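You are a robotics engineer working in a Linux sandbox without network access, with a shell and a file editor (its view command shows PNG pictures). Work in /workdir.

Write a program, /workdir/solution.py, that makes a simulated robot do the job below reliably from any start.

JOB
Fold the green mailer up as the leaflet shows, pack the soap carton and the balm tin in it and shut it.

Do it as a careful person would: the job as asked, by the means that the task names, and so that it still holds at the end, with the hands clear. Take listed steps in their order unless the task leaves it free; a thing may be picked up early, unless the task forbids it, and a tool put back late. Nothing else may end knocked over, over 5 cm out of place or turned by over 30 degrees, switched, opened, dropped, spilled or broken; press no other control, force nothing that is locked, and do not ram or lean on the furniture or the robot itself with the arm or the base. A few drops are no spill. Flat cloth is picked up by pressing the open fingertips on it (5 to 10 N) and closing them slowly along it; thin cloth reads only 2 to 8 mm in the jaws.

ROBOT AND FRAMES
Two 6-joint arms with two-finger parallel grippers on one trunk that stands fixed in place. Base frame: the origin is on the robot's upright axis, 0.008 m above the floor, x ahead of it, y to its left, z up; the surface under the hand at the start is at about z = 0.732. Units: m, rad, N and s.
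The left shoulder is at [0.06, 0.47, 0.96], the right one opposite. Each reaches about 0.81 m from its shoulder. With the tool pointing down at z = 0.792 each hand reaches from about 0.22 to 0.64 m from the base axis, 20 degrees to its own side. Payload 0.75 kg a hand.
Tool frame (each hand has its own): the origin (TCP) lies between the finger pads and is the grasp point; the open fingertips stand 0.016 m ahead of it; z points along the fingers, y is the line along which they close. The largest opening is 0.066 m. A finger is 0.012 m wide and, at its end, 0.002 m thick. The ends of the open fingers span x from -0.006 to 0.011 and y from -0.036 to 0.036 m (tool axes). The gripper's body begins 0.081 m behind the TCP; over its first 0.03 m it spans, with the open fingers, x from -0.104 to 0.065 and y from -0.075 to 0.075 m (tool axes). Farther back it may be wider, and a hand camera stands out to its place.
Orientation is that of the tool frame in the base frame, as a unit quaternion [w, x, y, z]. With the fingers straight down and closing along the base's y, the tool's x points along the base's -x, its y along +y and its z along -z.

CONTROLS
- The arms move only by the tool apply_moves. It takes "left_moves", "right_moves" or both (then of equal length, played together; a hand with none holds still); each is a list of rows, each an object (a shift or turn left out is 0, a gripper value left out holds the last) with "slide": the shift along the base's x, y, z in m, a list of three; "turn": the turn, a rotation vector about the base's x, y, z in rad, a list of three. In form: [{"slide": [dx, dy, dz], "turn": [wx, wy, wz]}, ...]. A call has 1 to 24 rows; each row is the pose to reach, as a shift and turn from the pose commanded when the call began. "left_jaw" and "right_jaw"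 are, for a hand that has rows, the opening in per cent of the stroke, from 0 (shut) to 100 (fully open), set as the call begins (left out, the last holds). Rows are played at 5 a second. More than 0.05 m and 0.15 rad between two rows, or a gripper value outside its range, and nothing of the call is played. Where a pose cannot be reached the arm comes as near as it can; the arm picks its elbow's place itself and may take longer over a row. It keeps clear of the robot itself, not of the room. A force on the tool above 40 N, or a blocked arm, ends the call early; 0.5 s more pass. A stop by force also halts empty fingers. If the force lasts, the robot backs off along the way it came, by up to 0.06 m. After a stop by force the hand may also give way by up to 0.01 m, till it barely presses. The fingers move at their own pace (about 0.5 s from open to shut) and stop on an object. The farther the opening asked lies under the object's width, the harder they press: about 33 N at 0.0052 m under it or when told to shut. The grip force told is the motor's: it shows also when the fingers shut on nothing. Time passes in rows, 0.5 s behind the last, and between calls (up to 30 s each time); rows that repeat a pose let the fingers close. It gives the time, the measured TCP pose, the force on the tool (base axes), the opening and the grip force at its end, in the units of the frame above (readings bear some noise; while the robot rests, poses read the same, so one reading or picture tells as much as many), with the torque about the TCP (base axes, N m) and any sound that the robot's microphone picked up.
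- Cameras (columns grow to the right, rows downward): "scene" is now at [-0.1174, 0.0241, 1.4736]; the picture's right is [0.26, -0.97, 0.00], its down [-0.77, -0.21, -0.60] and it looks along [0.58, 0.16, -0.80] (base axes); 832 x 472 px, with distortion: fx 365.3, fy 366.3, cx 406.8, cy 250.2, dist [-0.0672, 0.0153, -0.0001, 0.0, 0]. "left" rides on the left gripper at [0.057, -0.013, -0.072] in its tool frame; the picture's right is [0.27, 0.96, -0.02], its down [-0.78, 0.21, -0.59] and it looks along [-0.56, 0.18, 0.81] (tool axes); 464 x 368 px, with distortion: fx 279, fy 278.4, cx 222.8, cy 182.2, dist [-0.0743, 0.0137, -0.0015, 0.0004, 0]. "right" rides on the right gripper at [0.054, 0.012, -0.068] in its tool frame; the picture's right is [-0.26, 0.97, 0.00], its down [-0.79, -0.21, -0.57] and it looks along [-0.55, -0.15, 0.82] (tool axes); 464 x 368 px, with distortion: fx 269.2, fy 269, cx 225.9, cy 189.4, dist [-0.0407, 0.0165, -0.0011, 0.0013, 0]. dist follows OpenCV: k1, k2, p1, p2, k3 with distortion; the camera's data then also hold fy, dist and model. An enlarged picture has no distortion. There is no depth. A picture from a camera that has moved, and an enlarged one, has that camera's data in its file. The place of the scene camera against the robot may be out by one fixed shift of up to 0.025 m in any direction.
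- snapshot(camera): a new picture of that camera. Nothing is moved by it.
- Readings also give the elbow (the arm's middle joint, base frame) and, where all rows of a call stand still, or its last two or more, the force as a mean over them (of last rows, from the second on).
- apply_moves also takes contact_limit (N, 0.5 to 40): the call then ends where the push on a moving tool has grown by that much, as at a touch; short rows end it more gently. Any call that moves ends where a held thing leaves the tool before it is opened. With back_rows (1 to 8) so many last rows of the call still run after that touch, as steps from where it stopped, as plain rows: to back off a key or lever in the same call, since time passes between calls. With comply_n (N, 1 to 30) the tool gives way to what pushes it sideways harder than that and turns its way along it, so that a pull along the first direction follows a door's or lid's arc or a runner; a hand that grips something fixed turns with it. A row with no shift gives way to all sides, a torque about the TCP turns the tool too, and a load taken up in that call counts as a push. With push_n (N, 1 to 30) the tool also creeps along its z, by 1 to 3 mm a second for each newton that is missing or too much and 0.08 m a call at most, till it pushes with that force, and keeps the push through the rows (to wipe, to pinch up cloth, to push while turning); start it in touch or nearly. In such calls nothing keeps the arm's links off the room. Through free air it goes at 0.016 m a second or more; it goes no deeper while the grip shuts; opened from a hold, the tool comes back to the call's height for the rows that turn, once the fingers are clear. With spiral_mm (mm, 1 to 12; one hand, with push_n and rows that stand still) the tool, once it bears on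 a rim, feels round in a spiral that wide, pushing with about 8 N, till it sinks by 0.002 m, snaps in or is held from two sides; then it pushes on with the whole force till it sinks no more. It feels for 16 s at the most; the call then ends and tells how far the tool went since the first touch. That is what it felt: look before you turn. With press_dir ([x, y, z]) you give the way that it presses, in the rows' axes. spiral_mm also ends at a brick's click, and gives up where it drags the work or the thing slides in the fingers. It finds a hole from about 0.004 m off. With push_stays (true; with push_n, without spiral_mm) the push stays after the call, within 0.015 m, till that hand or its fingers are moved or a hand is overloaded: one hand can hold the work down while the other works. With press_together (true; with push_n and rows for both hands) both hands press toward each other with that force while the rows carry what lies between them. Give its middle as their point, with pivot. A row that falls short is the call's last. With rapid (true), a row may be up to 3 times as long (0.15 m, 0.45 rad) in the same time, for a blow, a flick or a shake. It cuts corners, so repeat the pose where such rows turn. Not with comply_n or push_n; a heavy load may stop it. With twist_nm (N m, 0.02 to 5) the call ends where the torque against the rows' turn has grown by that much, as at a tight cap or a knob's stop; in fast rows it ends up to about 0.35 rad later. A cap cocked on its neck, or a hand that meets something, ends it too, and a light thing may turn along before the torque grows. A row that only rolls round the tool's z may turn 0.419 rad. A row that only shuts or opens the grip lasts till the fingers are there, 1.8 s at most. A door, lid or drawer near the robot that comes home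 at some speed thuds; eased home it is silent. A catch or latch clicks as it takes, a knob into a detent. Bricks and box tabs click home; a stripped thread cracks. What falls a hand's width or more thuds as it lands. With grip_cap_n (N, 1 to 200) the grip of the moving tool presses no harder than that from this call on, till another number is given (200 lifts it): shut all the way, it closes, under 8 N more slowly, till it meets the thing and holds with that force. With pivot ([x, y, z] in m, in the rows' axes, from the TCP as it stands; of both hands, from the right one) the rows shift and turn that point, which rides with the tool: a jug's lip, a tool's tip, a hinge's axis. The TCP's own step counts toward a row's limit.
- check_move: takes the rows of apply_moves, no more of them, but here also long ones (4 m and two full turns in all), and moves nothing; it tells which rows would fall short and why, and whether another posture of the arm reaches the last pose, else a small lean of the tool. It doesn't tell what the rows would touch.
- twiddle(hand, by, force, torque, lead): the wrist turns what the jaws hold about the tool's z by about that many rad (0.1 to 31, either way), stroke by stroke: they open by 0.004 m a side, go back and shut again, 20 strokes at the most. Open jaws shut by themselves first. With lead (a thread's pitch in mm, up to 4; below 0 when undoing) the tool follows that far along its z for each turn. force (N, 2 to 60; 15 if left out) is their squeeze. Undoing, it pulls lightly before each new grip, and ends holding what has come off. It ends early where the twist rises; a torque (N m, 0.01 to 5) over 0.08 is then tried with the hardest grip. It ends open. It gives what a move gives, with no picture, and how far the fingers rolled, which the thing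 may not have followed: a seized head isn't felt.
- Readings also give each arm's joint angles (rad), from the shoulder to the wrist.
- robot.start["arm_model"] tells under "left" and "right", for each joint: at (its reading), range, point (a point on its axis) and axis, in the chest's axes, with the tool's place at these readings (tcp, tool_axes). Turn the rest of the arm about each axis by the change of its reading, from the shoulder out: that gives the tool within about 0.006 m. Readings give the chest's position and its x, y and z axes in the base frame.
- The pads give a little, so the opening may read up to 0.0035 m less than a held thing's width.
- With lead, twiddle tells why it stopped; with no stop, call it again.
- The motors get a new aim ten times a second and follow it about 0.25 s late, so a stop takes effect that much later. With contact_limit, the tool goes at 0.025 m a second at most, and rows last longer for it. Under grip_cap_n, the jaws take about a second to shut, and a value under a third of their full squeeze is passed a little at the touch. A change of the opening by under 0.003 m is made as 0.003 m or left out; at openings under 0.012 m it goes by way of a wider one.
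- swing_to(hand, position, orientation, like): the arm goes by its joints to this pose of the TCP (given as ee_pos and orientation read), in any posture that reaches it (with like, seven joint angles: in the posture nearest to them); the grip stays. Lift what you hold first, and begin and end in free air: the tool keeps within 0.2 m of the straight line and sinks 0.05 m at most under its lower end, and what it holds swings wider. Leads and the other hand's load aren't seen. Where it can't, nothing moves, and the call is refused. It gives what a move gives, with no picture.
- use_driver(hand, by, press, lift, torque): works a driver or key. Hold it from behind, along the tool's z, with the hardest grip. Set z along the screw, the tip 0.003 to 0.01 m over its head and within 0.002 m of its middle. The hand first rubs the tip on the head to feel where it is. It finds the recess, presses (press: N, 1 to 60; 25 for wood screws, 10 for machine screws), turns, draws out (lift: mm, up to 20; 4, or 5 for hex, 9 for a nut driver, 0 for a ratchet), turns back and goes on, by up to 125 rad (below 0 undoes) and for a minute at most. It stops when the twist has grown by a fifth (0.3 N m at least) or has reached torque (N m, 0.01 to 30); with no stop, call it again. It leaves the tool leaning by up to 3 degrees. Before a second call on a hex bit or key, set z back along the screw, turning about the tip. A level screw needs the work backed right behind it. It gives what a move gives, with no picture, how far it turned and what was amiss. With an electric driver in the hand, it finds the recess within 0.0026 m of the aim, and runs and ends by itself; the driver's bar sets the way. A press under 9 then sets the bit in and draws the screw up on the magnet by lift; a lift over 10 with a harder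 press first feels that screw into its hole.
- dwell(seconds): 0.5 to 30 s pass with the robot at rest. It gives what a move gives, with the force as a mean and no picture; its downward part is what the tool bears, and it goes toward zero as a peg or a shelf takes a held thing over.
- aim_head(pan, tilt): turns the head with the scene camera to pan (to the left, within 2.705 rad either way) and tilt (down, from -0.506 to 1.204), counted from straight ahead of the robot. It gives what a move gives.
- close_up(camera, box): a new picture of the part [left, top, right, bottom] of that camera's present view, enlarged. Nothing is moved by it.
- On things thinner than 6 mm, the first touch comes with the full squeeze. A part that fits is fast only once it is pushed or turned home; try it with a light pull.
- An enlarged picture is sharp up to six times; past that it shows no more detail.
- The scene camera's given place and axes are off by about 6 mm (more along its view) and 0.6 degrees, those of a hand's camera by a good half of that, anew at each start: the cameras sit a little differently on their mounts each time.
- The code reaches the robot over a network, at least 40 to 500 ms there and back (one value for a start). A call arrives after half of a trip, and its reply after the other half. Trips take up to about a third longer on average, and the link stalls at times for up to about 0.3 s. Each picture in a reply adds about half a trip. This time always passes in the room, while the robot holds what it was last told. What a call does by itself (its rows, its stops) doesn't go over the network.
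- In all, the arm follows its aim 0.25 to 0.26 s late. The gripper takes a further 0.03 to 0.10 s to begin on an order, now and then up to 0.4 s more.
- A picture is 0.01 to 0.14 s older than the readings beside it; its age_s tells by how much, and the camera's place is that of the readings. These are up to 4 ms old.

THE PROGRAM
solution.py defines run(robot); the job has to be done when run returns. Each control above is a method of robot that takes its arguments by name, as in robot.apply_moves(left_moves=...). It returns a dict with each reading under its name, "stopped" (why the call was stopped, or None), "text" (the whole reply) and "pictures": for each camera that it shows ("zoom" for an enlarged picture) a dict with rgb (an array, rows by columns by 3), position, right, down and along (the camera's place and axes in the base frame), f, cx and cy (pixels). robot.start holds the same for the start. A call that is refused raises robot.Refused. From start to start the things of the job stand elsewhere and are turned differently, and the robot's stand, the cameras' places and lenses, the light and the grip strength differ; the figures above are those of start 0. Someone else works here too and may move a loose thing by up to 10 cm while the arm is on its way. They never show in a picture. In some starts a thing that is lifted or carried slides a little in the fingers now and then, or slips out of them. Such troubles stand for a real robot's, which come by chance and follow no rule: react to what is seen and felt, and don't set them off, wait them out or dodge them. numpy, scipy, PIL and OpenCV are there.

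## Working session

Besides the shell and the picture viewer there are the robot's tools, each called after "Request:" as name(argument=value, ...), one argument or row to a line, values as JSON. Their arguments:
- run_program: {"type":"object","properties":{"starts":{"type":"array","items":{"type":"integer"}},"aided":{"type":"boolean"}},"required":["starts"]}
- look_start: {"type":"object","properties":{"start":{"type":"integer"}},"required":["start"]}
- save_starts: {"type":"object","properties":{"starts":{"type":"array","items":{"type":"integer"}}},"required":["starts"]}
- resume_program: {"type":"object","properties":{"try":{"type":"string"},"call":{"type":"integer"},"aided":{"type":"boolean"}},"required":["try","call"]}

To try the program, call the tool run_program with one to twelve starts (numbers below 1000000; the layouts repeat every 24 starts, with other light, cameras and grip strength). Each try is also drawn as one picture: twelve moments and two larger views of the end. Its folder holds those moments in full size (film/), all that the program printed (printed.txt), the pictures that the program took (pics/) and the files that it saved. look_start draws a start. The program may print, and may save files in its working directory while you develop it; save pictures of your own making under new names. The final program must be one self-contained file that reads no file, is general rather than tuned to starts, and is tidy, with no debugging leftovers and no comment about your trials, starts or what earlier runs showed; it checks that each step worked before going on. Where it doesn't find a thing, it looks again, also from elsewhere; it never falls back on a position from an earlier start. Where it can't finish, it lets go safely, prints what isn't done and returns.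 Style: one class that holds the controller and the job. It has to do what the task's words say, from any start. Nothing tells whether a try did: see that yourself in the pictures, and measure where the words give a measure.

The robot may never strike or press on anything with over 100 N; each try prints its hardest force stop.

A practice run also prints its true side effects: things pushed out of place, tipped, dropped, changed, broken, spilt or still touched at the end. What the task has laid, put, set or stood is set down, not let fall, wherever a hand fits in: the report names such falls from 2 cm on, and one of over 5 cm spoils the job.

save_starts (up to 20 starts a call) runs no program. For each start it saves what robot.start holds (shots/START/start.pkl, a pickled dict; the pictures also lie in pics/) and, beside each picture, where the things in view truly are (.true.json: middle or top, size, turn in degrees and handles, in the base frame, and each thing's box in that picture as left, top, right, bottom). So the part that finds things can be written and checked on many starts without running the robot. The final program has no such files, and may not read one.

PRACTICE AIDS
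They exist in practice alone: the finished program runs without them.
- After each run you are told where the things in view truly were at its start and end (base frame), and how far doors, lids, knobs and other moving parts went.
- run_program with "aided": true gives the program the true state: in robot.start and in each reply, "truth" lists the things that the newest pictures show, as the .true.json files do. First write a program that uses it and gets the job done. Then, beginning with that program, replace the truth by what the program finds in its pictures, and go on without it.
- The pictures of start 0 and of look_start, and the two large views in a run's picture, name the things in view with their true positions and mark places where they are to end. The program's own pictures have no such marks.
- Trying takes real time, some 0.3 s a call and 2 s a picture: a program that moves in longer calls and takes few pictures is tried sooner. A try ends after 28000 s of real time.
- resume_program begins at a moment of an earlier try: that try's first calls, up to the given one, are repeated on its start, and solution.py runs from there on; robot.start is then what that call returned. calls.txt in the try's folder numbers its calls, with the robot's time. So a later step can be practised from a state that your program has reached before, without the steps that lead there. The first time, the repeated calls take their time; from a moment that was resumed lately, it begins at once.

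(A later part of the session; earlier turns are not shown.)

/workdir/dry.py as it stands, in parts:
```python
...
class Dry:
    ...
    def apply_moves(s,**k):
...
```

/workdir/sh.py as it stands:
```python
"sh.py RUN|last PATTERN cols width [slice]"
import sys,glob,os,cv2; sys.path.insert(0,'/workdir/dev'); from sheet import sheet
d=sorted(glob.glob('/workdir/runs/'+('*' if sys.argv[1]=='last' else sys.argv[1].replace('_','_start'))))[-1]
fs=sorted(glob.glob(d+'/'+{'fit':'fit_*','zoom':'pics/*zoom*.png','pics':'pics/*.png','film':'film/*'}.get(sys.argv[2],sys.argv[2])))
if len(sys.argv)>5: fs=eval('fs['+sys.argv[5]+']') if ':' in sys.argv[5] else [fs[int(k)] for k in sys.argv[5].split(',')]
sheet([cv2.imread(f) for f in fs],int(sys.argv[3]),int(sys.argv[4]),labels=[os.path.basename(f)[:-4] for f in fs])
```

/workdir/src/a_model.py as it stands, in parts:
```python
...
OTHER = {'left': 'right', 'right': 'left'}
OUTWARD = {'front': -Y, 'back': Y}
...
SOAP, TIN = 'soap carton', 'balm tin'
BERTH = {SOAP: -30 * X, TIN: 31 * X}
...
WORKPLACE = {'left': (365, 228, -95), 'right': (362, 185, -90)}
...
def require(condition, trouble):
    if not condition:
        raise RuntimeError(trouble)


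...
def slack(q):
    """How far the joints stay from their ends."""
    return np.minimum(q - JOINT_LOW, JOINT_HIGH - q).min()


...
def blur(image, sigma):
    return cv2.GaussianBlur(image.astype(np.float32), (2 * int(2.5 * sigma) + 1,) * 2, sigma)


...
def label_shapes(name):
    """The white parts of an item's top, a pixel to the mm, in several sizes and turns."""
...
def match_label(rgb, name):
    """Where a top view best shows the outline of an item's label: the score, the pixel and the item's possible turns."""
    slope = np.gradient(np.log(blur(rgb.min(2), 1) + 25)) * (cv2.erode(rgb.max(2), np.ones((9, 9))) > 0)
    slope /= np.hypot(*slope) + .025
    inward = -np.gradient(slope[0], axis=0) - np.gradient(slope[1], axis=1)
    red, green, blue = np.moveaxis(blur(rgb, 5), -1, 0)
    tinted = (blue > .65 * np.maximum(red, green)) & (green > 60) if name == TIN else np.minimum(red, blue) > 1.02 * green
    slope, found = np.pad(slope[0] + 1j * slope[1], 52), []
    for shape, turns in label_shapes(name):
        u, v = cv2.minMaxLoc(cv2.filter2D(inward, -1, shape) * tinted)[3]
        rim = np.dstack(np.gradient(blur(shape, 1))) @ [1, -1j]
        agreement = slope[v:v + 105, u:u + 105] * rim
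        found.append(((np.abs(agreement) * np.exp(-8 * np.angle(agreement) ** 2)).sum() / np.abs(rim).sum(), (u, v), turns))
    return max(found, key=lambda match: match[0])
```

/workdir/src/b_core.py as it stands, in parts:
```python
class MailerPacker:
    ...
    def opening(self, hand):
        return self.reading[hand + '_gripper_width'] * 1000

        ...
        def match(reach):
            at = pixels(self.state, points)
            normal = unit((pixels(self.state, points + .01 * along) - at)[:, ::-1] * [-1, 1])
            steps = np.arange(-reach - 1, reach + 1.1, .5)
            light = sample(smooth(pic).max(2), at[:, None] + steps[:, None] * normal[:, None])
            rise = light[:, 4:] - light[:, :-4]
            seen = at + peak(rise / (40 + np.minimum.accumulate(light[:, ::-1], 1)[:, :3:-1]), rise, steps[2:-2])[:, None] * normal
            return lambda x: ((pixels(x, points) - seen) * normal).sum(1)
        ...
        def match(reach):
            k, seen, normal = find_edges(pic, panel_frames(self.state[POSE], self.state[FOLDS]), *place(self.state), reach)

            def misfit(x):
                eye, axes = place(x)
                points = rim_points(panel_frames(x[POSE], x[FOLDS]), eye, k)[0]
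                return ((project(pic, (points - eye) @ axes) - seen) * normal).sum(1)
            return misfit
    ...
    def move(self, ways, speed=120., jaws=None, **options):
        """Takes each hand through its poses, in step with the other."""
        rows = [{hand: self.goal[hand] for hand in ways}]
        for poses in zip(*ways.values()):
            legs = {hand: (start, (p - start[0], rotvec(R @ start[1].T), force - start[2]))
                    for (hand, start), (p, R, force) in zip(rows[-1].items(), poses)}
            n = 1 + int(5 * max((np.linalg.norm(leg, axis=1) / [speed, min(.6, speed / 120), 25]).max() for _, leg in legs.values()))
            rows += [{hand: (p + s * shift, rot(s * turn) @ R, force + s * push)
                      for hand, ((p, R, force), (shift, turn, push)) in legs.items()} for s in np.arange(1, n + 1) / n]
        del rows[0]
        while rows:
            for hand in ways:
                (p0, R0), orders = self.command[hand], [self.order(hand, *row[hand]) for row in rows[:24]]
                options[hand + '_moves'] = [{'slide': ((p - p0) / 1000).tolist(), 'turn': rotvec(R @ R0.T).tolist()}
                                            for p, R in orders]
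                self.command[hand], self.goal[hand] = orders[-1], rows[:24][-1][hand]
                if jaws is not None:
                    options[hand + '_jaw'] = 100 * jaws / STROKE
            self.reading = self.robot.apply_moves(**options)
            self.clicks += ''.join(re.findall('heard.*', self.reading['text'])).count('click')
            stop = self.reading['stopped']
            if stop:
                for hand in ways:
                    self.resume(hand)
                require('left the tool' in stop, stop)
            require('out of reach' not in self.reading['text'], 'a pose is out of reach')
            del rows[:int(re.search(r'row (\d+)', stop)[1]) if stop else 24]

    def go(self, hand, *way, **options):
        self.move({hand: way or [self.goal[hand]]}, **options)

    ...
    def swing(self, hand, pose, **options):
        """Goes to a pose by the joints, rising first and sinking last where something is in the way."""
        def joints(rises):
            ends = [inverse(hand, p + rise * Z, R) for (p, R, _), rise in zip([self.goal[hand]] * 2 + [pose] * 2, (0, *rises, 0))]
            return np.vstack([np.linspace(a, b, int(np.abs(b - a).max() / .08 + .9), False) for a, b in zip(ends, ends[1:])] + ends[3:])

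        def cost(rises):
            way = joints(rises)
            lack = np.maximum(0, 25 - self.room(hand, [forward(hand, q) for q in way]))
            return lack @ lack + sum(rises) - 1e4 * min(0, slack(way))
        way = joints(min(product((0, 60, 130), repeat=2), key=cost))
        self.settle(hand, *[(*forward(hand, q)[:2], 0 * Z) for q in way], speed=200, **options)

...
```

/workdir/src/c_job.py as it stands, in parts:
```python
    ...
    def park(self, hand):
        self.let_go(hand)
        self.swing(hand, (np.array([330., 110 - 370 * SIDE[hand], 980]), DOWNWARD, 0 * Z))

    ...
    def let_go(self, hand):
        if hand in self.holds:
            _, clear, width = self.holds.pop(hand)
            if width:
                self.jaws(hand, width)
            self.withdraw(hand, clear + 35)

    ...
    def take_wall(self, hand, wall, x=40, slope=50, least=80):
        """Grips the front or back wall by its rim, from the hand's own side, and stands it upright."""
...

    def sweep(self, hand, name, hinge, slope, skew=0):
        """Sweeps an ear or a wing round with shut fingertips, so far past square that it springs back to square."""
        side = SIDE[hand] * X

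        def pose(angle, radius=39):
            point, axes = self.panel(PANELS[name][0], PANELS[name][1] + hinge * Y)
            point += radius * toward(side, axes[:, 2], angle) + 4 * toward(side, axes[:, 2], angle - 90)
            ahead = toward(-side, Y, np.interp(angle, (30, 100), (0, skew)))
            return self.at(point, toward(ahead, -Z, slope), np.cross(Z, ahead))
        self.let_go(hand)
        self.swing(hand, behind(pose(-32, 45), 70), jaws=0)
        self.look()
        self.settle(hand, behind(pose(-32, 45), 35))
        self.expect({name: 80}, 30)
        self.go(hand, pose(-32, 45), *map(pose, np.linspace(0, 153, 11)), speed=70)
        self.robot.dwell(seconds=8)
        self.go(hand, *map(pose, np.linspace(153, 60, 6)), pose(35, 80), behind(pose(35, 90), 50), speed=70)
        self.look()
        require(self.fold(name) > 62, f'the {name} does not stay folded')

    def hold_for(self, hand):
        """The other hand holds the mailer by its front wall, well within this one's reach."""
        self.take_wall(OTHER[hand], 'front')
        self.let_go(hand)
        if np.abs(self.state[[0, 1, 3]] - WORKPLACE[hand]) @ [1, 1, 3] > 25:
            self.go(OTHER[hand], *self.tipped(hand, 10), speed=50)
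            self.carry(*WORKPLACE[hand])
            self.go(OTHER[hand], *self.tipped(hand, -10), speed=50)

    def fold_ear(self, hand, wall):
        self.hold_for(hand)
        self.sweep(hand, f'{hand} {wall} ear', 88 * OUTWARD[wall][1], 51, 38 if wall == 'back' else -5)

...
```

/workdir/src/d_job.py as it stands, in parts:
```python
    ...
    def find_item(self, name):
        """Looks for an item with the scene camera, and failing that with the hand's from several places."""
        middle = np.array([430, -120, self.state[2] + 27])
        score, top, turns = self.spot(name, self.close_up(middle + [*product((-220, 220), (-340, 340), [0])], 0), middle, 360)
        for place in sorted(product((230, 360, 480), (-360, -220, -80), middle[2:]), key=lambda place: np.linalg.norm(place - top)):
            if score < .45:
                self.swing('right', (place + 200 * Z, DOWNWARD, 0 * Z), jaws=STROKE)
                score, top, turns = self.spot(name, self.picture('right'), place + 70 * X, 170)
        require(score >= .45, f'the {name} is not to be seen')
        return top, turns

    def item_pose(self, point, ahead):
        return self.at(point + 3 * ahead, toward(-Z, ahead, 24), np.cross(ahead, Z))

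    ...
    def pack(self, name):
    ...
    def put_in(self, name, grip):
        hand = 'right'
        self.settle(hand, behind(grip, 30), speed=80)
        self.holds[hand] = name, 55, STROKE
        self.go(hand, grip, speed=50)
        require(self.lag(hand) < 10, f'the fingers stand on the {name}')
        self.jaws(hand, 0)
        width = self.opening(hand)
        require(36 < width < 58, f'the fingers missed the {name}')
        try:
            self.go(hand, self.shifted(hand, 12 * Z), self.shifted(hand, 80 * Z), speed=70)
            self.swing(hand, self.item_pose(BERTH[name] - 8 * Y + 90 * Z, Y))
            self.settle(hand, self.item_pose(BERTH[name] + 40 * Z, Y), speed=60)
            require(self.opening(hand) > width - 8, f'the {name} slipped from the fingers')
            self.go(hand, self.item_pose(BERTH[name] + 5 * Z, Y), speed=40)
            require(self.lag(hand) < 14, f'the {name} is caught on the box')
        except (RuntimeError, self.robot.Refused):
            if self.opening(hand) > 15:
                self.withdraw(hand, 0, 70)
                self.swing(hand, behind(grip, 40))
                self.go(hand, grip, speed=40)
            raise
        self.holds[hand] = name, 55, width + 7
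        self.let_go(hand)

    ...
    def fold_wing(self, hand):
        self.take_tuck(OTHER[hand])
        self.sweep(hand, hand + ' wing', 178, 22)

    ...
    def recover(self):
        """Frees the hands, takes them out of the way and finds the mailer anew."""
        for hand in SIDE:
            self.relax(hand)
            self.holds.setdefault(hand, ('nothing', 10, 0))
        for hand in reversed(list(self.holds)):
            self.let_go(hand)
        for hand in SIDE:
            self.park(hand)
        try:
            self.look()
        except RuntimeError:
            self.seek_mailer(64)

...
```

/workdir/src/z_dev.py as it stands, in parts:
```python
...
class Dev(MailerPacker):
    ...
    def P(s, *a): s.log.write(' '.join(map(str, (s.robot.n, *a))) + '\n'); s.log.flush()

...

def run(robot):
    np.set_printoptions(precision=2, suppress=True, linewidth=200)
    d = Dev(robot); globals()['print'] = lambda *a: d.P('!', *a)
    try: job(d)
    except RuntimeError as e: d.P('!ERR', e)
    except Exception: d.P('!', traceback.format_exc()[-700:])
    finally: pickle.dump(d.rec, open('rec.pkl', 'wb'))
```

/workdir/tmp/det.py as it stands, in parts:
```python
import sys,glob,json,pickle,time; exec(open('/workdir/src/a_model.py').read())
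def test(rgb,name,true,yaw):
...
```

```bash
cd /workdir; ./rs
```

```text
## runs/078_start0 176 ===== fold_ear_left_front
160  !tight bend_wall rq1 0.02
169  !tight bend_wall rq1 0.01
184  !tight jaws rq1 0.02
185  !tight withdraw rq1 0.03
188  ! Trouble: row 9 steps farther than a row can; nothing moved
190 relax !right hand out of reach, approached as far as the arm can: row 20 (row 20: joint 2 at its end (1 is at the shoulder); short by 0.009 m and 
190  ! Trouble: a pose is out of reach
192 relax !right hand out of reach, approached as far as the arm can: row 1 (row 1: joint 2 at its end (1 is at the shoulder); short by 0.006 m and 0.
192  !tight relax rq2 -0.07
192  ! Trouble: a pose is out of reach
194  !tight relax rq2 -0.05
195  !tight withdraw rq2 -0.11
201  !NOFIT 82/168 386,185,732,-91 off -11,2,18,0 t18 f=119(#82) b=64 tuck=14 LfE=96 LbE=82
203  !NOFIT 83/151 399,184,732,-91 off -24,3,18,-0 t18 f=104(#82) b=76 lid=-5 tuck=5 LfE=93 LbE=79
## runs/078_start1 500 ===== shut
214  ! Trouble: row 9 steps farther than a row can; nothing moved
216 relax !right hand out of reach, approached as far as the arm can: row 21 (row 21: joint 2 at its end (1 is at the shoulder); short by 0.008 m and 
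216  ! Trouble: a pose is out of reach
218 relax !right hand out of reach, approached as far as the arm can: row 1 (row 1: the arm is stretched; short by 0.007 m and 0.0 rad)
218  !tight relax rq2 0.02
218  ! Trouble: a pose is out of reach
220  !tight relax rq2 0.01
221  !tight withdraw rq2 -0.02
298 lock_side !heard: click, click
326 lock_side !heard: click, click
411  ! Trouble: the left wing does not stay folded
450  ! Trouble: the right wing does not stay folded
500  ! The mailer is folded, packed and shut.
## runs/078_start3 445 ===== shut
6 hand !NOFIT 0/0 [0. 0. 0.]
198  ! Trouble: row 9 steps farther than a row can; nothing moved
200 relax !right hand out of reach, approached as far as the arm can: row 20 (row 20: the arm is stretched; short by 0.005 m and 0.0 rad)
200  ! Trouble: a pose is out of reach
202 relax !right hand out of reach, approached as far as the arm can: row 1 (row 1: joint 2 at its end (1 is at the shoulder); short by 0.006 m and 0.
202  ! Trouble: a pose is out of reach
204  !tight relax rq2 -0.02
205  !tight withdraw rq2 -0.07
285 lock_side !heard: click, click
303 hand !NOFIT 2/5 [0. 0. 0.]
317 lock_side !heard: click, click
378 hand !NOFIT 17/25 [0. 0. 0.]
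445  ! The mailer is folded, packed and shut.
## runs/078_start5 347 ===== clear_tray
223  ! Trouble: row 9 steps farther than a row can; nothing moved
225 relax !right hand out of reach, approached as far as the arm can: row 23 (row 23: joint 2 at its end (1 is at the shoulder); short by 0.009 m and 
225  ! Trouble: a pose is out of reach
227 relax !right hand out of reach, approached as far as the arm can: row 1 (row 1: joint 2 at its end (1 is at the shoulder); short by 0.007 m and 0.
227  !tight relax rq2 -0.05
227  ! Trouble: a pose is out of reach
229  !tight relax rq2 -0.1
230  !tight withdraw rq2 -0.1
306 lock_side !heard: click, click
338 lock_side !heard: click, click
363  ! Trouble: the soap carton slipped from the fingers
390  ! Trouble: the soap carton is not where it should be
418  ! Trouble: the soap carton is not to be seen
445  ! Trouble: the soap carton is not to be seen
```

```bash
cd /workdir && ./lg 078_0 183 188 140; ./lg 078_5 349 392 150 | grep -v -E 'swing|relax| fit'; ./lg 078_1 400 411 150 | grep -v hand;  ./lg 078_1 445 450 150
```

```text
183 bend_wall l -40,-54,39 e0,2,-2 F1,-8,4 w1.8 g32 M381,228,-100,t0 LbE=85 LfE=98 b=64 f=90
184 jaws r 40,-59,38 e2,3,-2 F12,-3,3 w34.7 g0 M382,228,-99,t0 LbE=85 LfE=98 b=65 f=89
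184 !tight jaws rq1 0.02
185 withdraw r 88,-61,107 e-2,0,-5 F-11,3,-7 w34.7 g0 M382,228,-99,t0 LbE=85 LfE=98 b=65 f=89
185 !tight withdraw rq1 0.03
186 hold_for l -49,-54,48 e-1,3,-1 F1,-6,6 w1.8 g34 M383,230,-99,t10 LbE=85 LfE=98 Lo=9 b=65 f=89
187 carry l -48,-53,51 e0,3,2 F1,6,-8 w1.8 g33 M367,188,-91,t10 LbE=85 LfE=98 Lo=8 b=65 f=89
188 hold_for l -39,-55,41 e1,2,0 F-2,-2,-8 w1.8 g33 M366,185,-90,t1 LbE=85 LfE=98 Rt=10 b=65 f=90
188 swing r 36,-57,107 e-134,-153,36 F-10,4,-7 w34.7 g0 M366,185,-90,t1 LbE=85 LfE=98 Rt=10 b=65 f=90
188 ! Trouble: row 9 steps farther than a row can; nothing moved
349 spot soap 360 0.30 [ 220. -325.] 174 local [ 221. -384.] true [ 214. -327.  748.] -6.0 0
351 spot soap 170 0.43 [ 218. -325.] 174 local [ 219. -385.] true [ 214. -327.  748.] -6.0 0
353 spot soap 170 0.62 [ 220. -324.] 174 local [ 220. -383.] true [ 214. -327.  748.] -6.0 0
355 spot soap 130 0.71 [ 217. -324.] 174 local [ 218. -385.] true [ 214. -327.  748.] -6.0 0
356 put_in r 224,-384,40 e-1,-5,2 F1,3,5 w66.1 g0 M350,94,-47,t0 f=89 lid=-23 tuck=32
357 put_in r 215,-389,10 e-1,-2,-1 F3,3,7 w66.1 g0 M350,94,-47,t0 f=89 lid=-23 tuck=32
358 jaws r 215,-389,10 e-1,-2,-1 F2,1,7 w47.9 g28 M350,94,-47,t0 f=89 lid=-23 tuck=32
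360 put_in r 216,-386,90 e0,1,-1 F0,-1,-8 w0.0 g17 M350,94,-47,t0 f=89 lid=-23 tuck=32
363 put_in r -29,4,40 e1,1,0 F6,-16,4 w0.0 g17 M350,94,-47,t0 b=89 f=89 lid=-23
363 ! Trouble: the soap carton slipped from the fingers
366 withdraw l -296,241,292 e0,1,1 F0,1,-6 w29.7 g0 M350,94,-47,t0 b=89 f=89 lid=-23
367 jaws r -29,6,40 e0,2,0 F-1,-2,3 w65.8 g0 M350,94,-47,t0 b=89 f=89 lid=-23
368 withdraw r -32,-35,125 e-2,-2,-7 F0,1,-7 w65.8 g0 M350,94,-47,t0 b=89 f=89 lid=-23 tuck=32
374 spot soap 360 0.32 [ 220. -325.] 174 local [ 221. -384.] true [ 216. -327.  748.] -5.0 0
376 spot soap 170 0.48 [ 219. -325.] 174 local [ 220. -384.] true [ 216. -327.  748.] -5.0 0
378 spot soap 130 0.71 [ 219. -324.] 174 local [ 219. -384.] true [ 216. -327.  748.] -5.0 0
379 put_in r 224,-381,37 e-3,-3,-1 F2,3,6 w65.8 g0 M350,94,-47,t0 f=89 lid=-23 tuck=32
380 put_in r 216,-387,10 e-1,-1,-1 F2,4,7 w65.8 g0 M350,94,-47,t0 f=89 lid=-23 tuck=32
381 jaws r 215,-387,10 e-2,-1,-1 F1,3,7 w47.9 g28 M350,94,-47,t0 f=89 lid=-23 tuck=32
382 put_in r 218,-383,92 e1,2,1 F0,1,-9 w47.9 g28 M350,94,-47,t0 f=89 lid=-23 tuck=32
385 put_in r -29,4,40 e1,1,0 F7,-18,4 w47.9 g28 M350,94,-47,t0 b=89 f=89 lid=-23
386 put_in r -29,5,6 e1,2,1 F7,-18,4 w47.9 g28 M350,94,-47,t0 b=89 f=89
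387 jaws r -29,6,6 e1,3,1 F4,-11,4 w54.9 g0 M350,94,-47,t0 b=89 f=89
388 withdraw r -32,-31,94 e-2,3,-3 F-4,8,-7 w54.9 g0 M350,94,-47,t0 b=89 f=89 lid=-23
390 spot soap 130 0.32 [307.  99.] 45 local [-30. -30.] true [330. 115. 743.] -137.0 0
390 ! Trouble: the soap carton is not where it should be
401 fold_tuck r 59,49,182 e4,8,0 F-9,10,-1 w2.1 g26 M362,114,-83,t0 RW=-13 b=91 lid=-8 tuck=84
401 ===== fold_tuck
402 jaws l -65,72,148 e4,3,2 F2,6,-5 w30.3 g0 M361,114,-83,t0 RW=-13 b=91 lid=-8 tuck=84
403 withdraw l -171,72,180 e0,-1,0 F1,1,-8 w30.3 g0 M361,114,-83,t0 RW=-13 b=91 f=90 lid=-8 tuck=84
404 swing l -182,96,146 e0,2,2 F0,-9,4 w0.0 g19 M361,114,-83,t0 RW=-13 b=91 lid=-8 tuck=84
405 fit 165/195 361,115,735,-83 off -0,-1,1,0 t0 lid=-4 tuck=82 RW=-12
406 sweep l -150,90,132 e1,0,-1 F0,5,-3 w0.0 g19 M361,114,-83,t0 RW=-13 lid=-8 tuck=84
407 sweep l -64,61,123 e-15,19,-2 F-16,-8,3 w0.0 g19 M358,80,-75,t1 LW=36 RW=-13 b=91 lid=-19 tuck=94
409 sweep l -204,15,146 e0,0,0 F1,7,-7 w0.0 g19 M329,104,-69,t2 LW=18 RW=-13 b=91 lid=-14 tuck=90
411 fit 156/191 332,104,735,-71 off -3,-0,5,2 t2 lid=-13 tuck=91 LW=17 RW=-14
411 ! Trouble: the left wing does not stay folded
445 fit 154/207 339,108,735,-70 off -1,-2,4,-0 t1 lid=-12 tuck=80 LW=86 RW=-15
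446 sweep r 151,96,127 e1,-1,-2 F4,-21,3 w0.0 g20 M338,106,-70,t1 LW=87 RW=-13 lid=-15 tuck=80
447 sweep r 82,70,121 e34,20,-5 F12,-17,4 w0.0 g20 M331,111,-71,t2 LW=87 RW=43 b=90 lid=-17 tuck=83
449 sweep r 207,18,147 e3,-6,-4 F-3,16,-8 w0.0 g20 M323,100,-78,t3 LW=87 RW=35 b=90 lid=-18 tuck=83
450 fit 142/190 323,104,735,-76 off -0,-4,8,-2 t3 lid=-18 tuck=85 LW=83 RW=34
450 ! Trouble: the right wing does not stay folded
```

```bash
cd /workdir && python3 - <<'EOF'
import sys,glob,cv2; sys.path.insert(0,'/workdir/dev'); from sheet import sheet
import os
def near(d,n,k):
    fs=sorted(glob.glob(f'runs/{d}/pics/*_{k}.png')); return fs
print([os.path.basename(f) for f in near('078_start5',0,'right')][-32:-24])
EOF
./lg 078_1 384 400 150 | grep -v -E 'swing|withdraw'
```

```text
['007_right.png', '025_right.png', '029_right.png', '033_right.png', '207_right.png', '228_right.png', '331_right.png', '343_right.png']
385 fit 188/218 352,121,735,-87 off -0,-1,1,-0 t0 lid=-25 tuck=32
386 handfit 61/69 [-0.3  0.6 -0.3]
387 take l -136,100,154 e0,-1,0 F-1,2,4 w43.5 g0 M352,120,-87,t0 b=90 f=89 lid=-24 tuck=30
388 take l -66,95,140 e2,2,1 F-3,-8,5 w43.5 g0 M352,120,-87,t0 b=90 f=89 lid=-24 tuck=30
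389 jaws l -65,96,140 e3,3,1 F-2,-8,3 w1.8 g26 M352,120,-87,t0 b=90 f=89 lid=-26 tuck=30
390 lean_lid l -65,73,148 e3,3,1 F2,9,-8 w1.8 g26 M353,119,-87,t0 b=90 f=89 lid=-10 tuck=30
393 fit 161/195 353,121,735,-87 off -0,-2,2,-0 t0 lid=-9 tuck=30
394 handfit 79/118 [1.1 0.6 0. ]
395 take r 129,62,202 e-1,-1,-5 F8,-10,4 w27.9 g0 M353,119,-87,t0 b=90 lid=-10 tuck=30
396 take r 55,64,204 e0,1,-3 F10,-12,4 w27.9 g0 M353,119,-87,t0 b=90 lid=-10 tuck=30
397 jaws r 55,65,204 e0,2,-3 F5,-6,4 w1.8 g26 M354,119,-87,t0 b=90 lid=-10 tuck=29
399 fold_tuck r 58,55,153 e3,5,6 F6,-9,9 w2.1 g26 M365,115,-83,t0 RW=-29 lid=-5 tuck=136
```

```bash
cd /workdir && python3 - <<'EOF'
def sub(f,*pairs):
    s=open(f).read()
    for a,b in pairs:
        assert a in s,a
        s=s.replace(a,b)
    open(f,'w').write(s)
import inspect; open('dev/ed.py','w').write('''def sub(f,*pairs):
    s=open(f).read()
    for a,b in pairs:
        assert a in s,a
        s=s.replace(a,b)
    open(f,'w').write(s)
''')
sub('src/b_core.py',("""            self.reading = self.robot.apply_moves(**options)
            self.clicks += ''.join(re.findall('heard.*', self.reading['text'])).count('click')
            stop = self.reading['stopped']
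""","""            try:
                self.reading = self.robot.apply_moves(**options)
                self.clicks += ''.join(re.findall('heard.*', self.reading['text'])).count('click')
                stop = self.reading['stopped']
            except self.robot.Refused as refusal:
                stop = str(refusal)
"""),("1e4 * min(0, slack(way))","1e6 * min(0, slack(way))"),("speed=200, **options","speed=160, **options"))
sub('src/c_job.py',("""        self.take_wall(OTHER[hand], 'front')
        self.let_go(hand)
        if np.abs(self.state[[0, 1, 3]] - WORKPLACE[hand]) @ [1, 1, 3] > 25:
""","""        self.take_wall(OTHER[hand], 'front')
        if np.abs(self.state[[0, 1, 3]] - WORKPLACE[hand]) @ [1, 1, 3] > 25:
            self.park(hand)
"""),("def sweep(self, hand, name, hinge, slope, skew=0)","def sweep(self, hand, name, hinge, lever, slope, skew=0)"),
("def pose(angle, radius=39):","def pose(angle, radius=lever):"),
("self.go(hand, pose(-32, 45), *map(pose, np.linspace(0, 153, 11)), speed=70)","arc = [pose(angle, np.interp(angle, (0, 45, 90, 153), (40, lever, lever, 40))) for angle in np.linspace(0, 153, 11)]\n        self.go(hand, pose(-32, 45), *arc, speed=50)"),
("*map(pose, np.linspace(153, 60, 6)), pose(35, 80)","*arc[:3:-1], pose(35, 80)"),
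("88 * OUTWARD[wall][1], 51,","88 * OUTWARD[wall][1], 43, 51,"),("def pose(angle, radius=lever):","def pose(angle, radius):"))
sub('src/d_job.py',("178, 22)","178, 50, 22)"),
("""            self.swing(hand, self.item_pose(BERTH[name] - 8""","""            require(self.opening(hand) > width - 8, f'the {name} did not come up')
            self.swing(hand, self.item_pose(BERTH[name] - 8"""),("        except (RuntimeError, self.robot.Refused):\n            if self.opening","        except RuntimeError:\n            if self.opening"))
sub('src/z_dev.py',("def run(robot):","""_match = match_label
def match_label(rgb, name):
    global NTOP; NTOP += 1
    if NTOP < 14: cv2.imwrite(f'top_{NTOP:02d}_{name[:4]}.jpg', np.uint8(rgb[..., ::-1]))
    return _match(rgb, name)
NTOP = 0


def run(robot):"""))
EOF
cat > jobs/p1.py <<'EOF'
def job(d):
    for n in BERTH:
        try: d.pack(n)
        except RuntimeError as e: d.P('!', e); d.recover()
    d.find_item(SOAP)
EOF
./mk p1 078_start5 clear_tray 2>&1 | head -3; sed -i 's#d=$(ls -d runs/$2_\*)#d=runs/${2/_/_start}#' mk; ./mk p1 078_5 clear_tray
```

```text
ls: cannot access 'runs/078_start5_*': No such file or directory
cat: /mark_clear_tray.txt: No such file or directory
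basename: missing operand
078_start5 call 347
```

Request:
resume_program(
  try="078_start5",
  call=347,
  aided=true,
)

```text
start 5: the program ran to its end; ended at 874 s after 46 calls; force stops 2, the hardest at 43 N; side effects: none; picture: runs/079_start5/film.png
truly, at the start (base frame, m): green mailer middle [0.331, -0.008, 0.732], turned -118.0 degrees; soap carton middle [0.214, -0.327, 0.748], turned -6.0 degrees; green mailer inside top [0.335, -0.009, 0.733], turned -118.0 degrees; balm tin middle [0.306, -0.348, 0.748], turned 36.0 degrees; green mailer front wall middle [0.254, 0.034, 0.732], turned to 0.0 degrees (shut 90.0, open 0.0); order board middle [0.271, -0.326, 0.734], turned -105.0 degrees; green mailer left front ear middle [0.309, 0.135, 0.732], turned to -0.0 degrees (shut 90.0, open 0.0); green mailer right front ear middle [0.201, -0.068, 0.732], turned to -0.0 degrees (shut 90.0, open 0.0); green mailer left outer wall middle [0.39, 0.103, 0.732], turned to -0.0 degrees (shut 90.0, open 0.0); green mailer back wall middle [0.409, -0.049, 0.732], turned to -0.0 degrees (shut 90.0, open 0.0); green mailer right outer wall middle [0.272, -0.118, 0.732], turned to -0.0 degrees (shut 90.0, open 0.0); green mailer left wall top middle [0.406, 0.134, 0.732], turned to 0.0 degrees (shut 90.0, open 0.0); green mailer right wall top middle [0.256, -0.149, 0.732], turned to 0.0 degrees (shut 90.0, open 0.0); green mailer left back ear middle [0.462, 0.053, 0.732], turned to 0.0 degrees (shut 90.0, open 0.0); green mailer right lid wing middle [0.436, -0.183, 0.732], turned to 0.0 degrees (shut 90.0, open 0.0); green mailer right back ear middle [0.354, -0.15, 0.732], turned to 0.0 degrees (shut 90.0, open 0.0)
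truly, at the end (base frame, m): green mailer middle [0.354, 0.077, 0.732], turned -48.0 degrees; soap carton middle [0.215, -0.33, 0.748], turned -7.0 degrees; green mailer inside top [0.357, 0.08, 0.733], turned -48.0 degrees; balm tin middle [0.372, 0.051, 0.743], turned -101.0 degrees; order board middle [0.271, -0.326, 0.734], turned -105.0 degrees; green mailer left lid wing middle [0.342, 0.208, 0.846], turned to 0.0 degrees (shut 90.0, open 0.0); green mailer right front ear middle [0.391, -0.011, 0.762], turned to 89.5 degrees (shut 90.0, open 0.0); green mailer front wall middle [0.312, 0.039, 0.763], turned to 89.4 degrees (shut 90.0, open 0.0); green mailer right wall top middle [0.415, 0.01, 0.796], turned to 80.4 degrees (shut 90.0, open 0.0); green mailer tuck flap middle [0.426, 0.142, 0.923], turned to 32.3 degrees (shut 90.0, open 0.0); green mailer right outer wall middle [0.417, 0.008, 0.764], turned to 89.6 degrees (shut 90.0, open 0.0); green mailer right inner wall middle [0.412, 0.013, 0.765], turned to 98.8 degrees (shut 90.0, open 0.0); green mailer lid middle [0.413, 0.13, 0.845], turned to -22.8 degrees (shut 90.0, open 0.0); green mailer left back ear middle [0.317, 0.165, 0.762], turned to 89.5 degrees (shut 90.0, open 0.0); green mailer right back ear middle [0.438, 0.032, 0.762], turned to 89.5 degrees (shut 90.0, open 0.0); green mailer left wall top middle [0.294, 0.144, 0.796], turned to 81.4 degrees (shut 90.0, open 0.0)
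truly, parts that move: green mailer front wall turns from 90 (shut) to 0 (open) degrees: 0 at the start, 0 to 140.3 on the way, 89.4 at the end; green mailer left front ear turns from 90 (shut) to 0 (open) degrees: -0 at the start, -8.1 to 157.9 on the way, 89.5 at the end; green mailer right front ear turns from 90 (shut) to 0 (open) degrees: -0 at the start, -8.1 to 151.2 on the way, 89.5 at the end; green mailer left outer wall turns from 90 (shut) to 0 (open) degrees: -0 at the start, -0 to 90.4 on the way, 89.6 at the end; green mailer back wall turns from 90 (shut) to 0 (open) degrees: -0 at the start, -0 to 136 on the way, 89.4 at the end; green mailer right outer wall turns from 90 (shut) to 0 (open) degrees: -0 at the start, -0 to 90.3 on the way, 89.6 at the end; green mailer left wall top turns from 90 (shut) to 0 (open) degrees: 0 at the start, 0 to 99.3 on the way, 81.4 at the end; green mailer right wall top turns from 90 (shut) to 0 (open) degrees: 0 at the start, 0 to 93.2 on the way, 80.4 at the end
```

```bash
cd /workdir && grep -E 'spot|!' runs/079_start5/log.txt | cut -c1-140; python3 sh.py 079_5 'top_*' 5 300
```

```text
349 spot soap 360 0.31 [ 219. -325.] 174 local [ 209. -377.] true [ 214. -327.  748.] -6.0 0
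351 spot soap 170 0.30 [ 219. -326.] 177 local [ 210. -378.] true [ 214. -327.  748.] -6.0 0
353 spot soap 170 0.57 [ 222. -325.] 174 local [ 211. -375.] true [ 214. -327.  748.] -6.0 0
355 spot soap 130 0.73 [ 217. -324.] 174 local [ 207. -378.] true [ 214. -327.  748.] -6.0 0
360 ! the soap carton did not come up
370 spot balm 360 0.82 [ 308. -346.] 0 local [ 284. -326.] true [ 306. -348.  748.] 36.0 0
372 spot balm 130 0.84 [ 308. -344.] 0 local [ 283. -325.] true [ 306. -348.  748.] 36.0 0
384 spot balm 130 0.82 [371.  56.] 0 local [31. -8.] true [372.  51. 743.] -101.0 0
387 spot soap 360 0.30 [ 254. -331.] 177 local [ 237. -356.] true [ 215. -330.  748.] -7.0 0
389 spot soap 170 0.45 [ 219. -329.] 174 local [ 212. -380.] true [ 215. -330.  748.] -7.0 0
391 spot soap 170 0.05 [ 260. -530.] 171 local [ 387. -486.] true [ 215. -330.  748.] -7.0 0
393 spot soap 170 0.57 [ 222. -329.] 174 local [ 214. -378.] true [ 215. -330.  748.] -7.0 0
```

View /workdir/tmp/m.png

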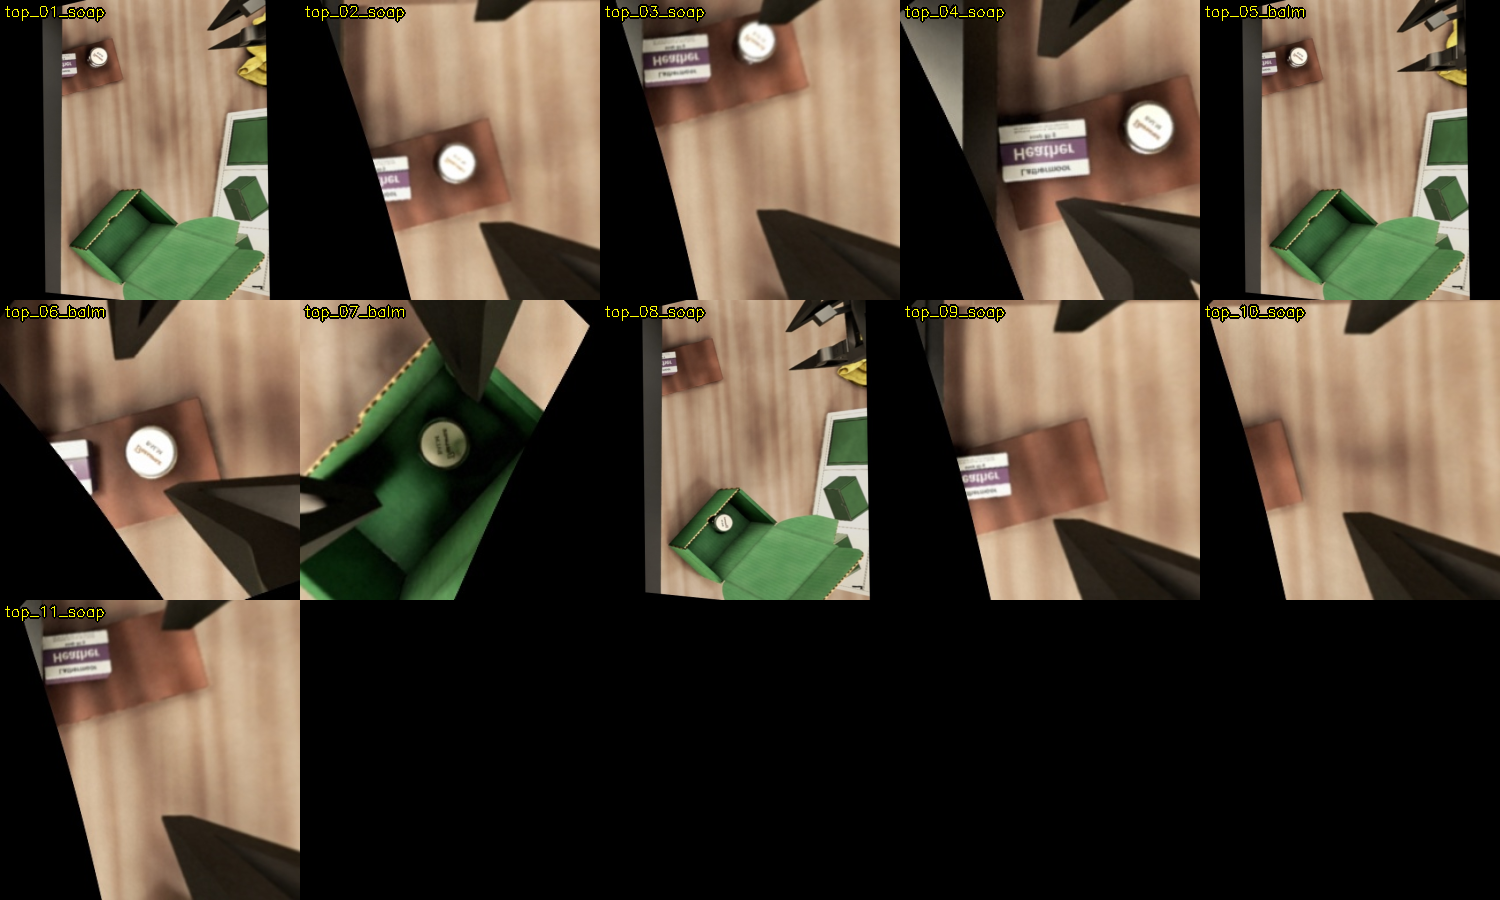

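```bash
cd /workdir && python3 - <<'EOF'
import sys; sys.path.insert(0,'dev'); from ed import sub
s=open('src/a_model.py').read()
a=s.index("    red, green, blue = np.moveaxis(blur(rgb, 5)"); b=s.index("    slope, found =")
sub('src/a_model.py',(s[a:b],''),(" * tinted)",")"))
sub('src/d_job.py',("(230, 360, 480)","(200, 330, 460)"),("place + 70 * X","place + 100 * X"))
EOF
python3 tmp/det.py 077 x | sed -E 's/ e-?[0-9]+,-?[0-9]+//g; s/ a-?[0-9]+//g' | paste -sd' '
```

```text
_start0 s 0.71/0.32 | s 0.72/0.26 | b 0.76/0.31 | b 0.81/0.19 _start1 s 0.75/0.38 | s 0.77/0.23 | b 0.79/0.26 | b 0.86/0.25 _start3 s 0.76/0.37 | s 0.70/0.30 | b 0.62/0.32 | b 0.84/0.27 _start5 s 0.36/0.36 | s 0.61/0.26 | b 0.83/0.33 | b 0.85/0.17 0 | 0.58/0.32 | 0.53/0.15 1 | 0.70/0.32 | 0.65/0.24 2 | 0.66/0.32 | 0.58/0.26 3 | 0.64/0.32 | 0.56/0.31 4 | 0.61/0.36 | 0.66/0.25 5 | 0.32/0.32 | 0.72/0.35 6 | 0.60/0.36 | 0.57/0.28 7 | 0.64/0.32 | 0.51/0.03 8 | 0.44/0.29 | 0.55/0.20 9 | 0.71/0.32 | 0.63/0.12 10 | 0.67/0.33 | 0.61/0.34 11 | 0.60/0.47 | 0.75/0.34 12 | 0.51/0.29 | 0.67/0.37 13 | 0.68/0.28 | 0.62/0.26
```

```bash
cd /workdir && python3 - <<'EOF'
import sys; sys.path.insert(0,'dev'); from ed import sub
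s=open('src/a_model.py').read()
s=s[:s.index("    slope, found =")]+'''    purple = np.pad(np.log(blur(rgb, 3) + 25) @ [0, -1, 1], 52)
    slope, found = np.pad(slope[0] + 1j * slope[1], 52), []
    for shape, turns in label_shapes(name):
        u, v = cv2.minMaxLoc(cv2.filter2D(inward, -1, shape))[3]
        window, rim = np.s_[v:v + 105, u:u + 105], np.dstack(np.gradient(blur(shape, 1))) @ [1, -1j]
        agreement = slope[window] * rim
        score = (np.abs(agreement) * np.exp(-8 * np.angle(agreement) ** 2)).sum() / np.abs(rim).sum()
        banded = purple[window][52, 52] > np.average(purple[window], weights=shape) + .05
        found.append((score if banded == (name == SOAP) else score / 2, (u, v), turns))
    return max(found, key=lambda match: match[0])


'''
open('src/a_model.py','w').write(s)
EOF
python3 tmp/det.py 077 x | sed -E 's/ e-?[0-9]+,-?[0-9]+//g; s/ a-?[0-9]+//g' | paste -sd' '; ./mk a1; ./dr 0
```

```text
_start0 s 0.71/0.18 | s 0.72/0.13 | b 0.76/0.31 | b 0.81/0.19 _start1 s 0.75/0.31 | s 0.77/0.19 | b 0.79/0.26 | b 0.86/0.25 _start3 s 0.76/0.28 | s 0.70/0.23 | b 0.62/0.32 | b 0.84/0.27 _start5 s 0.29/0.29 | s 0.31/0.13 | b 0.83/0.33 | b 0.85/0.17 0 | 0.58/0.26 | 0.53/0.15 1 | 0.70/0.25 | 0.65/0.24 2 | 0.66/0.29 | 0.58/0.26 3 | 0.64/0.16 | 0.56/0.31 4 | 0.61/0.25 | 0.66/0.25 5 | 0.29/0.16 | 0.72/0.35 6 | 0.60/0.24 | 0.57/0.28 7 | 0.64/0.26 | 0.51/0.03 8 | 0.24/0.24 | 0.55/0.20 9 | 0.71/0.27 | 0.63/0.12 10 | 0.67/0.27 | 0.61/0.34 11 | 0.60/0.42 | 0.75/0.34 12 | 0.25/0.24 | 0.67/0.37 13 | 0.68/0.27 | 0.62/0.26
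 103 take right {'right wing/hull0': '1/15:10'} [ 40.  50.  67.  59.  57. -47.]
calls 371
355 !tight swing lq4 0.01
```

```bash
cd /workdir && python3 - <<'EOF'
import sys; sys.path.insert(0,'dev'); from ed import sub
sub('src/a_model.py',("""        banded = purple[window][52, 52] > np.average(purple[window], weights=shape) + .05
        found.append((score if banded == (name == SOAP) else score / 2, (u, v), turns))
""","""        if name == SOAP and purple[window][42:63, 42:63].max() < np.average(purple[window], weights=shape) + .05:
            score *= .7
        found.append((score, (u, v), turns))
"""),("blur(rgb, 3) + 25","blur(rgb, 2) + 25"))
EOF
python3 tmp/det.py 077 x | sed -E 's/ e-?[0-9]+,-?[0-9]+//g; s/ a-?[0-9]+//g' | cut -d'|' -f1,2 | paste -sd' '; ./mk a1
```

```text
_start0 s 0.71/0.24 | s 0.72/0.26  _start1 s 0.75/0.38 | s 0.77/0.22  _start3 s 0.76/0.36 | s 0.70/0.23  _start5 s 0.35/0.35 | s 0.61/0.20  0 | 0.58/0.29  1 | 0.70/0.25  2 | 0.66/0.32  3 | 0.64/0.22  4 | 0.61/0.26  5 | 0.32/0.32  6 | 0.60/0.25  7 | 0.64/0.31  8 | 0.44/0.24  9 | 0.71/0.30  10 | 0.67/0.33  11 | 0.60/0.42  12 | 0.51/0.24  13 | 0.68/0.27 
```

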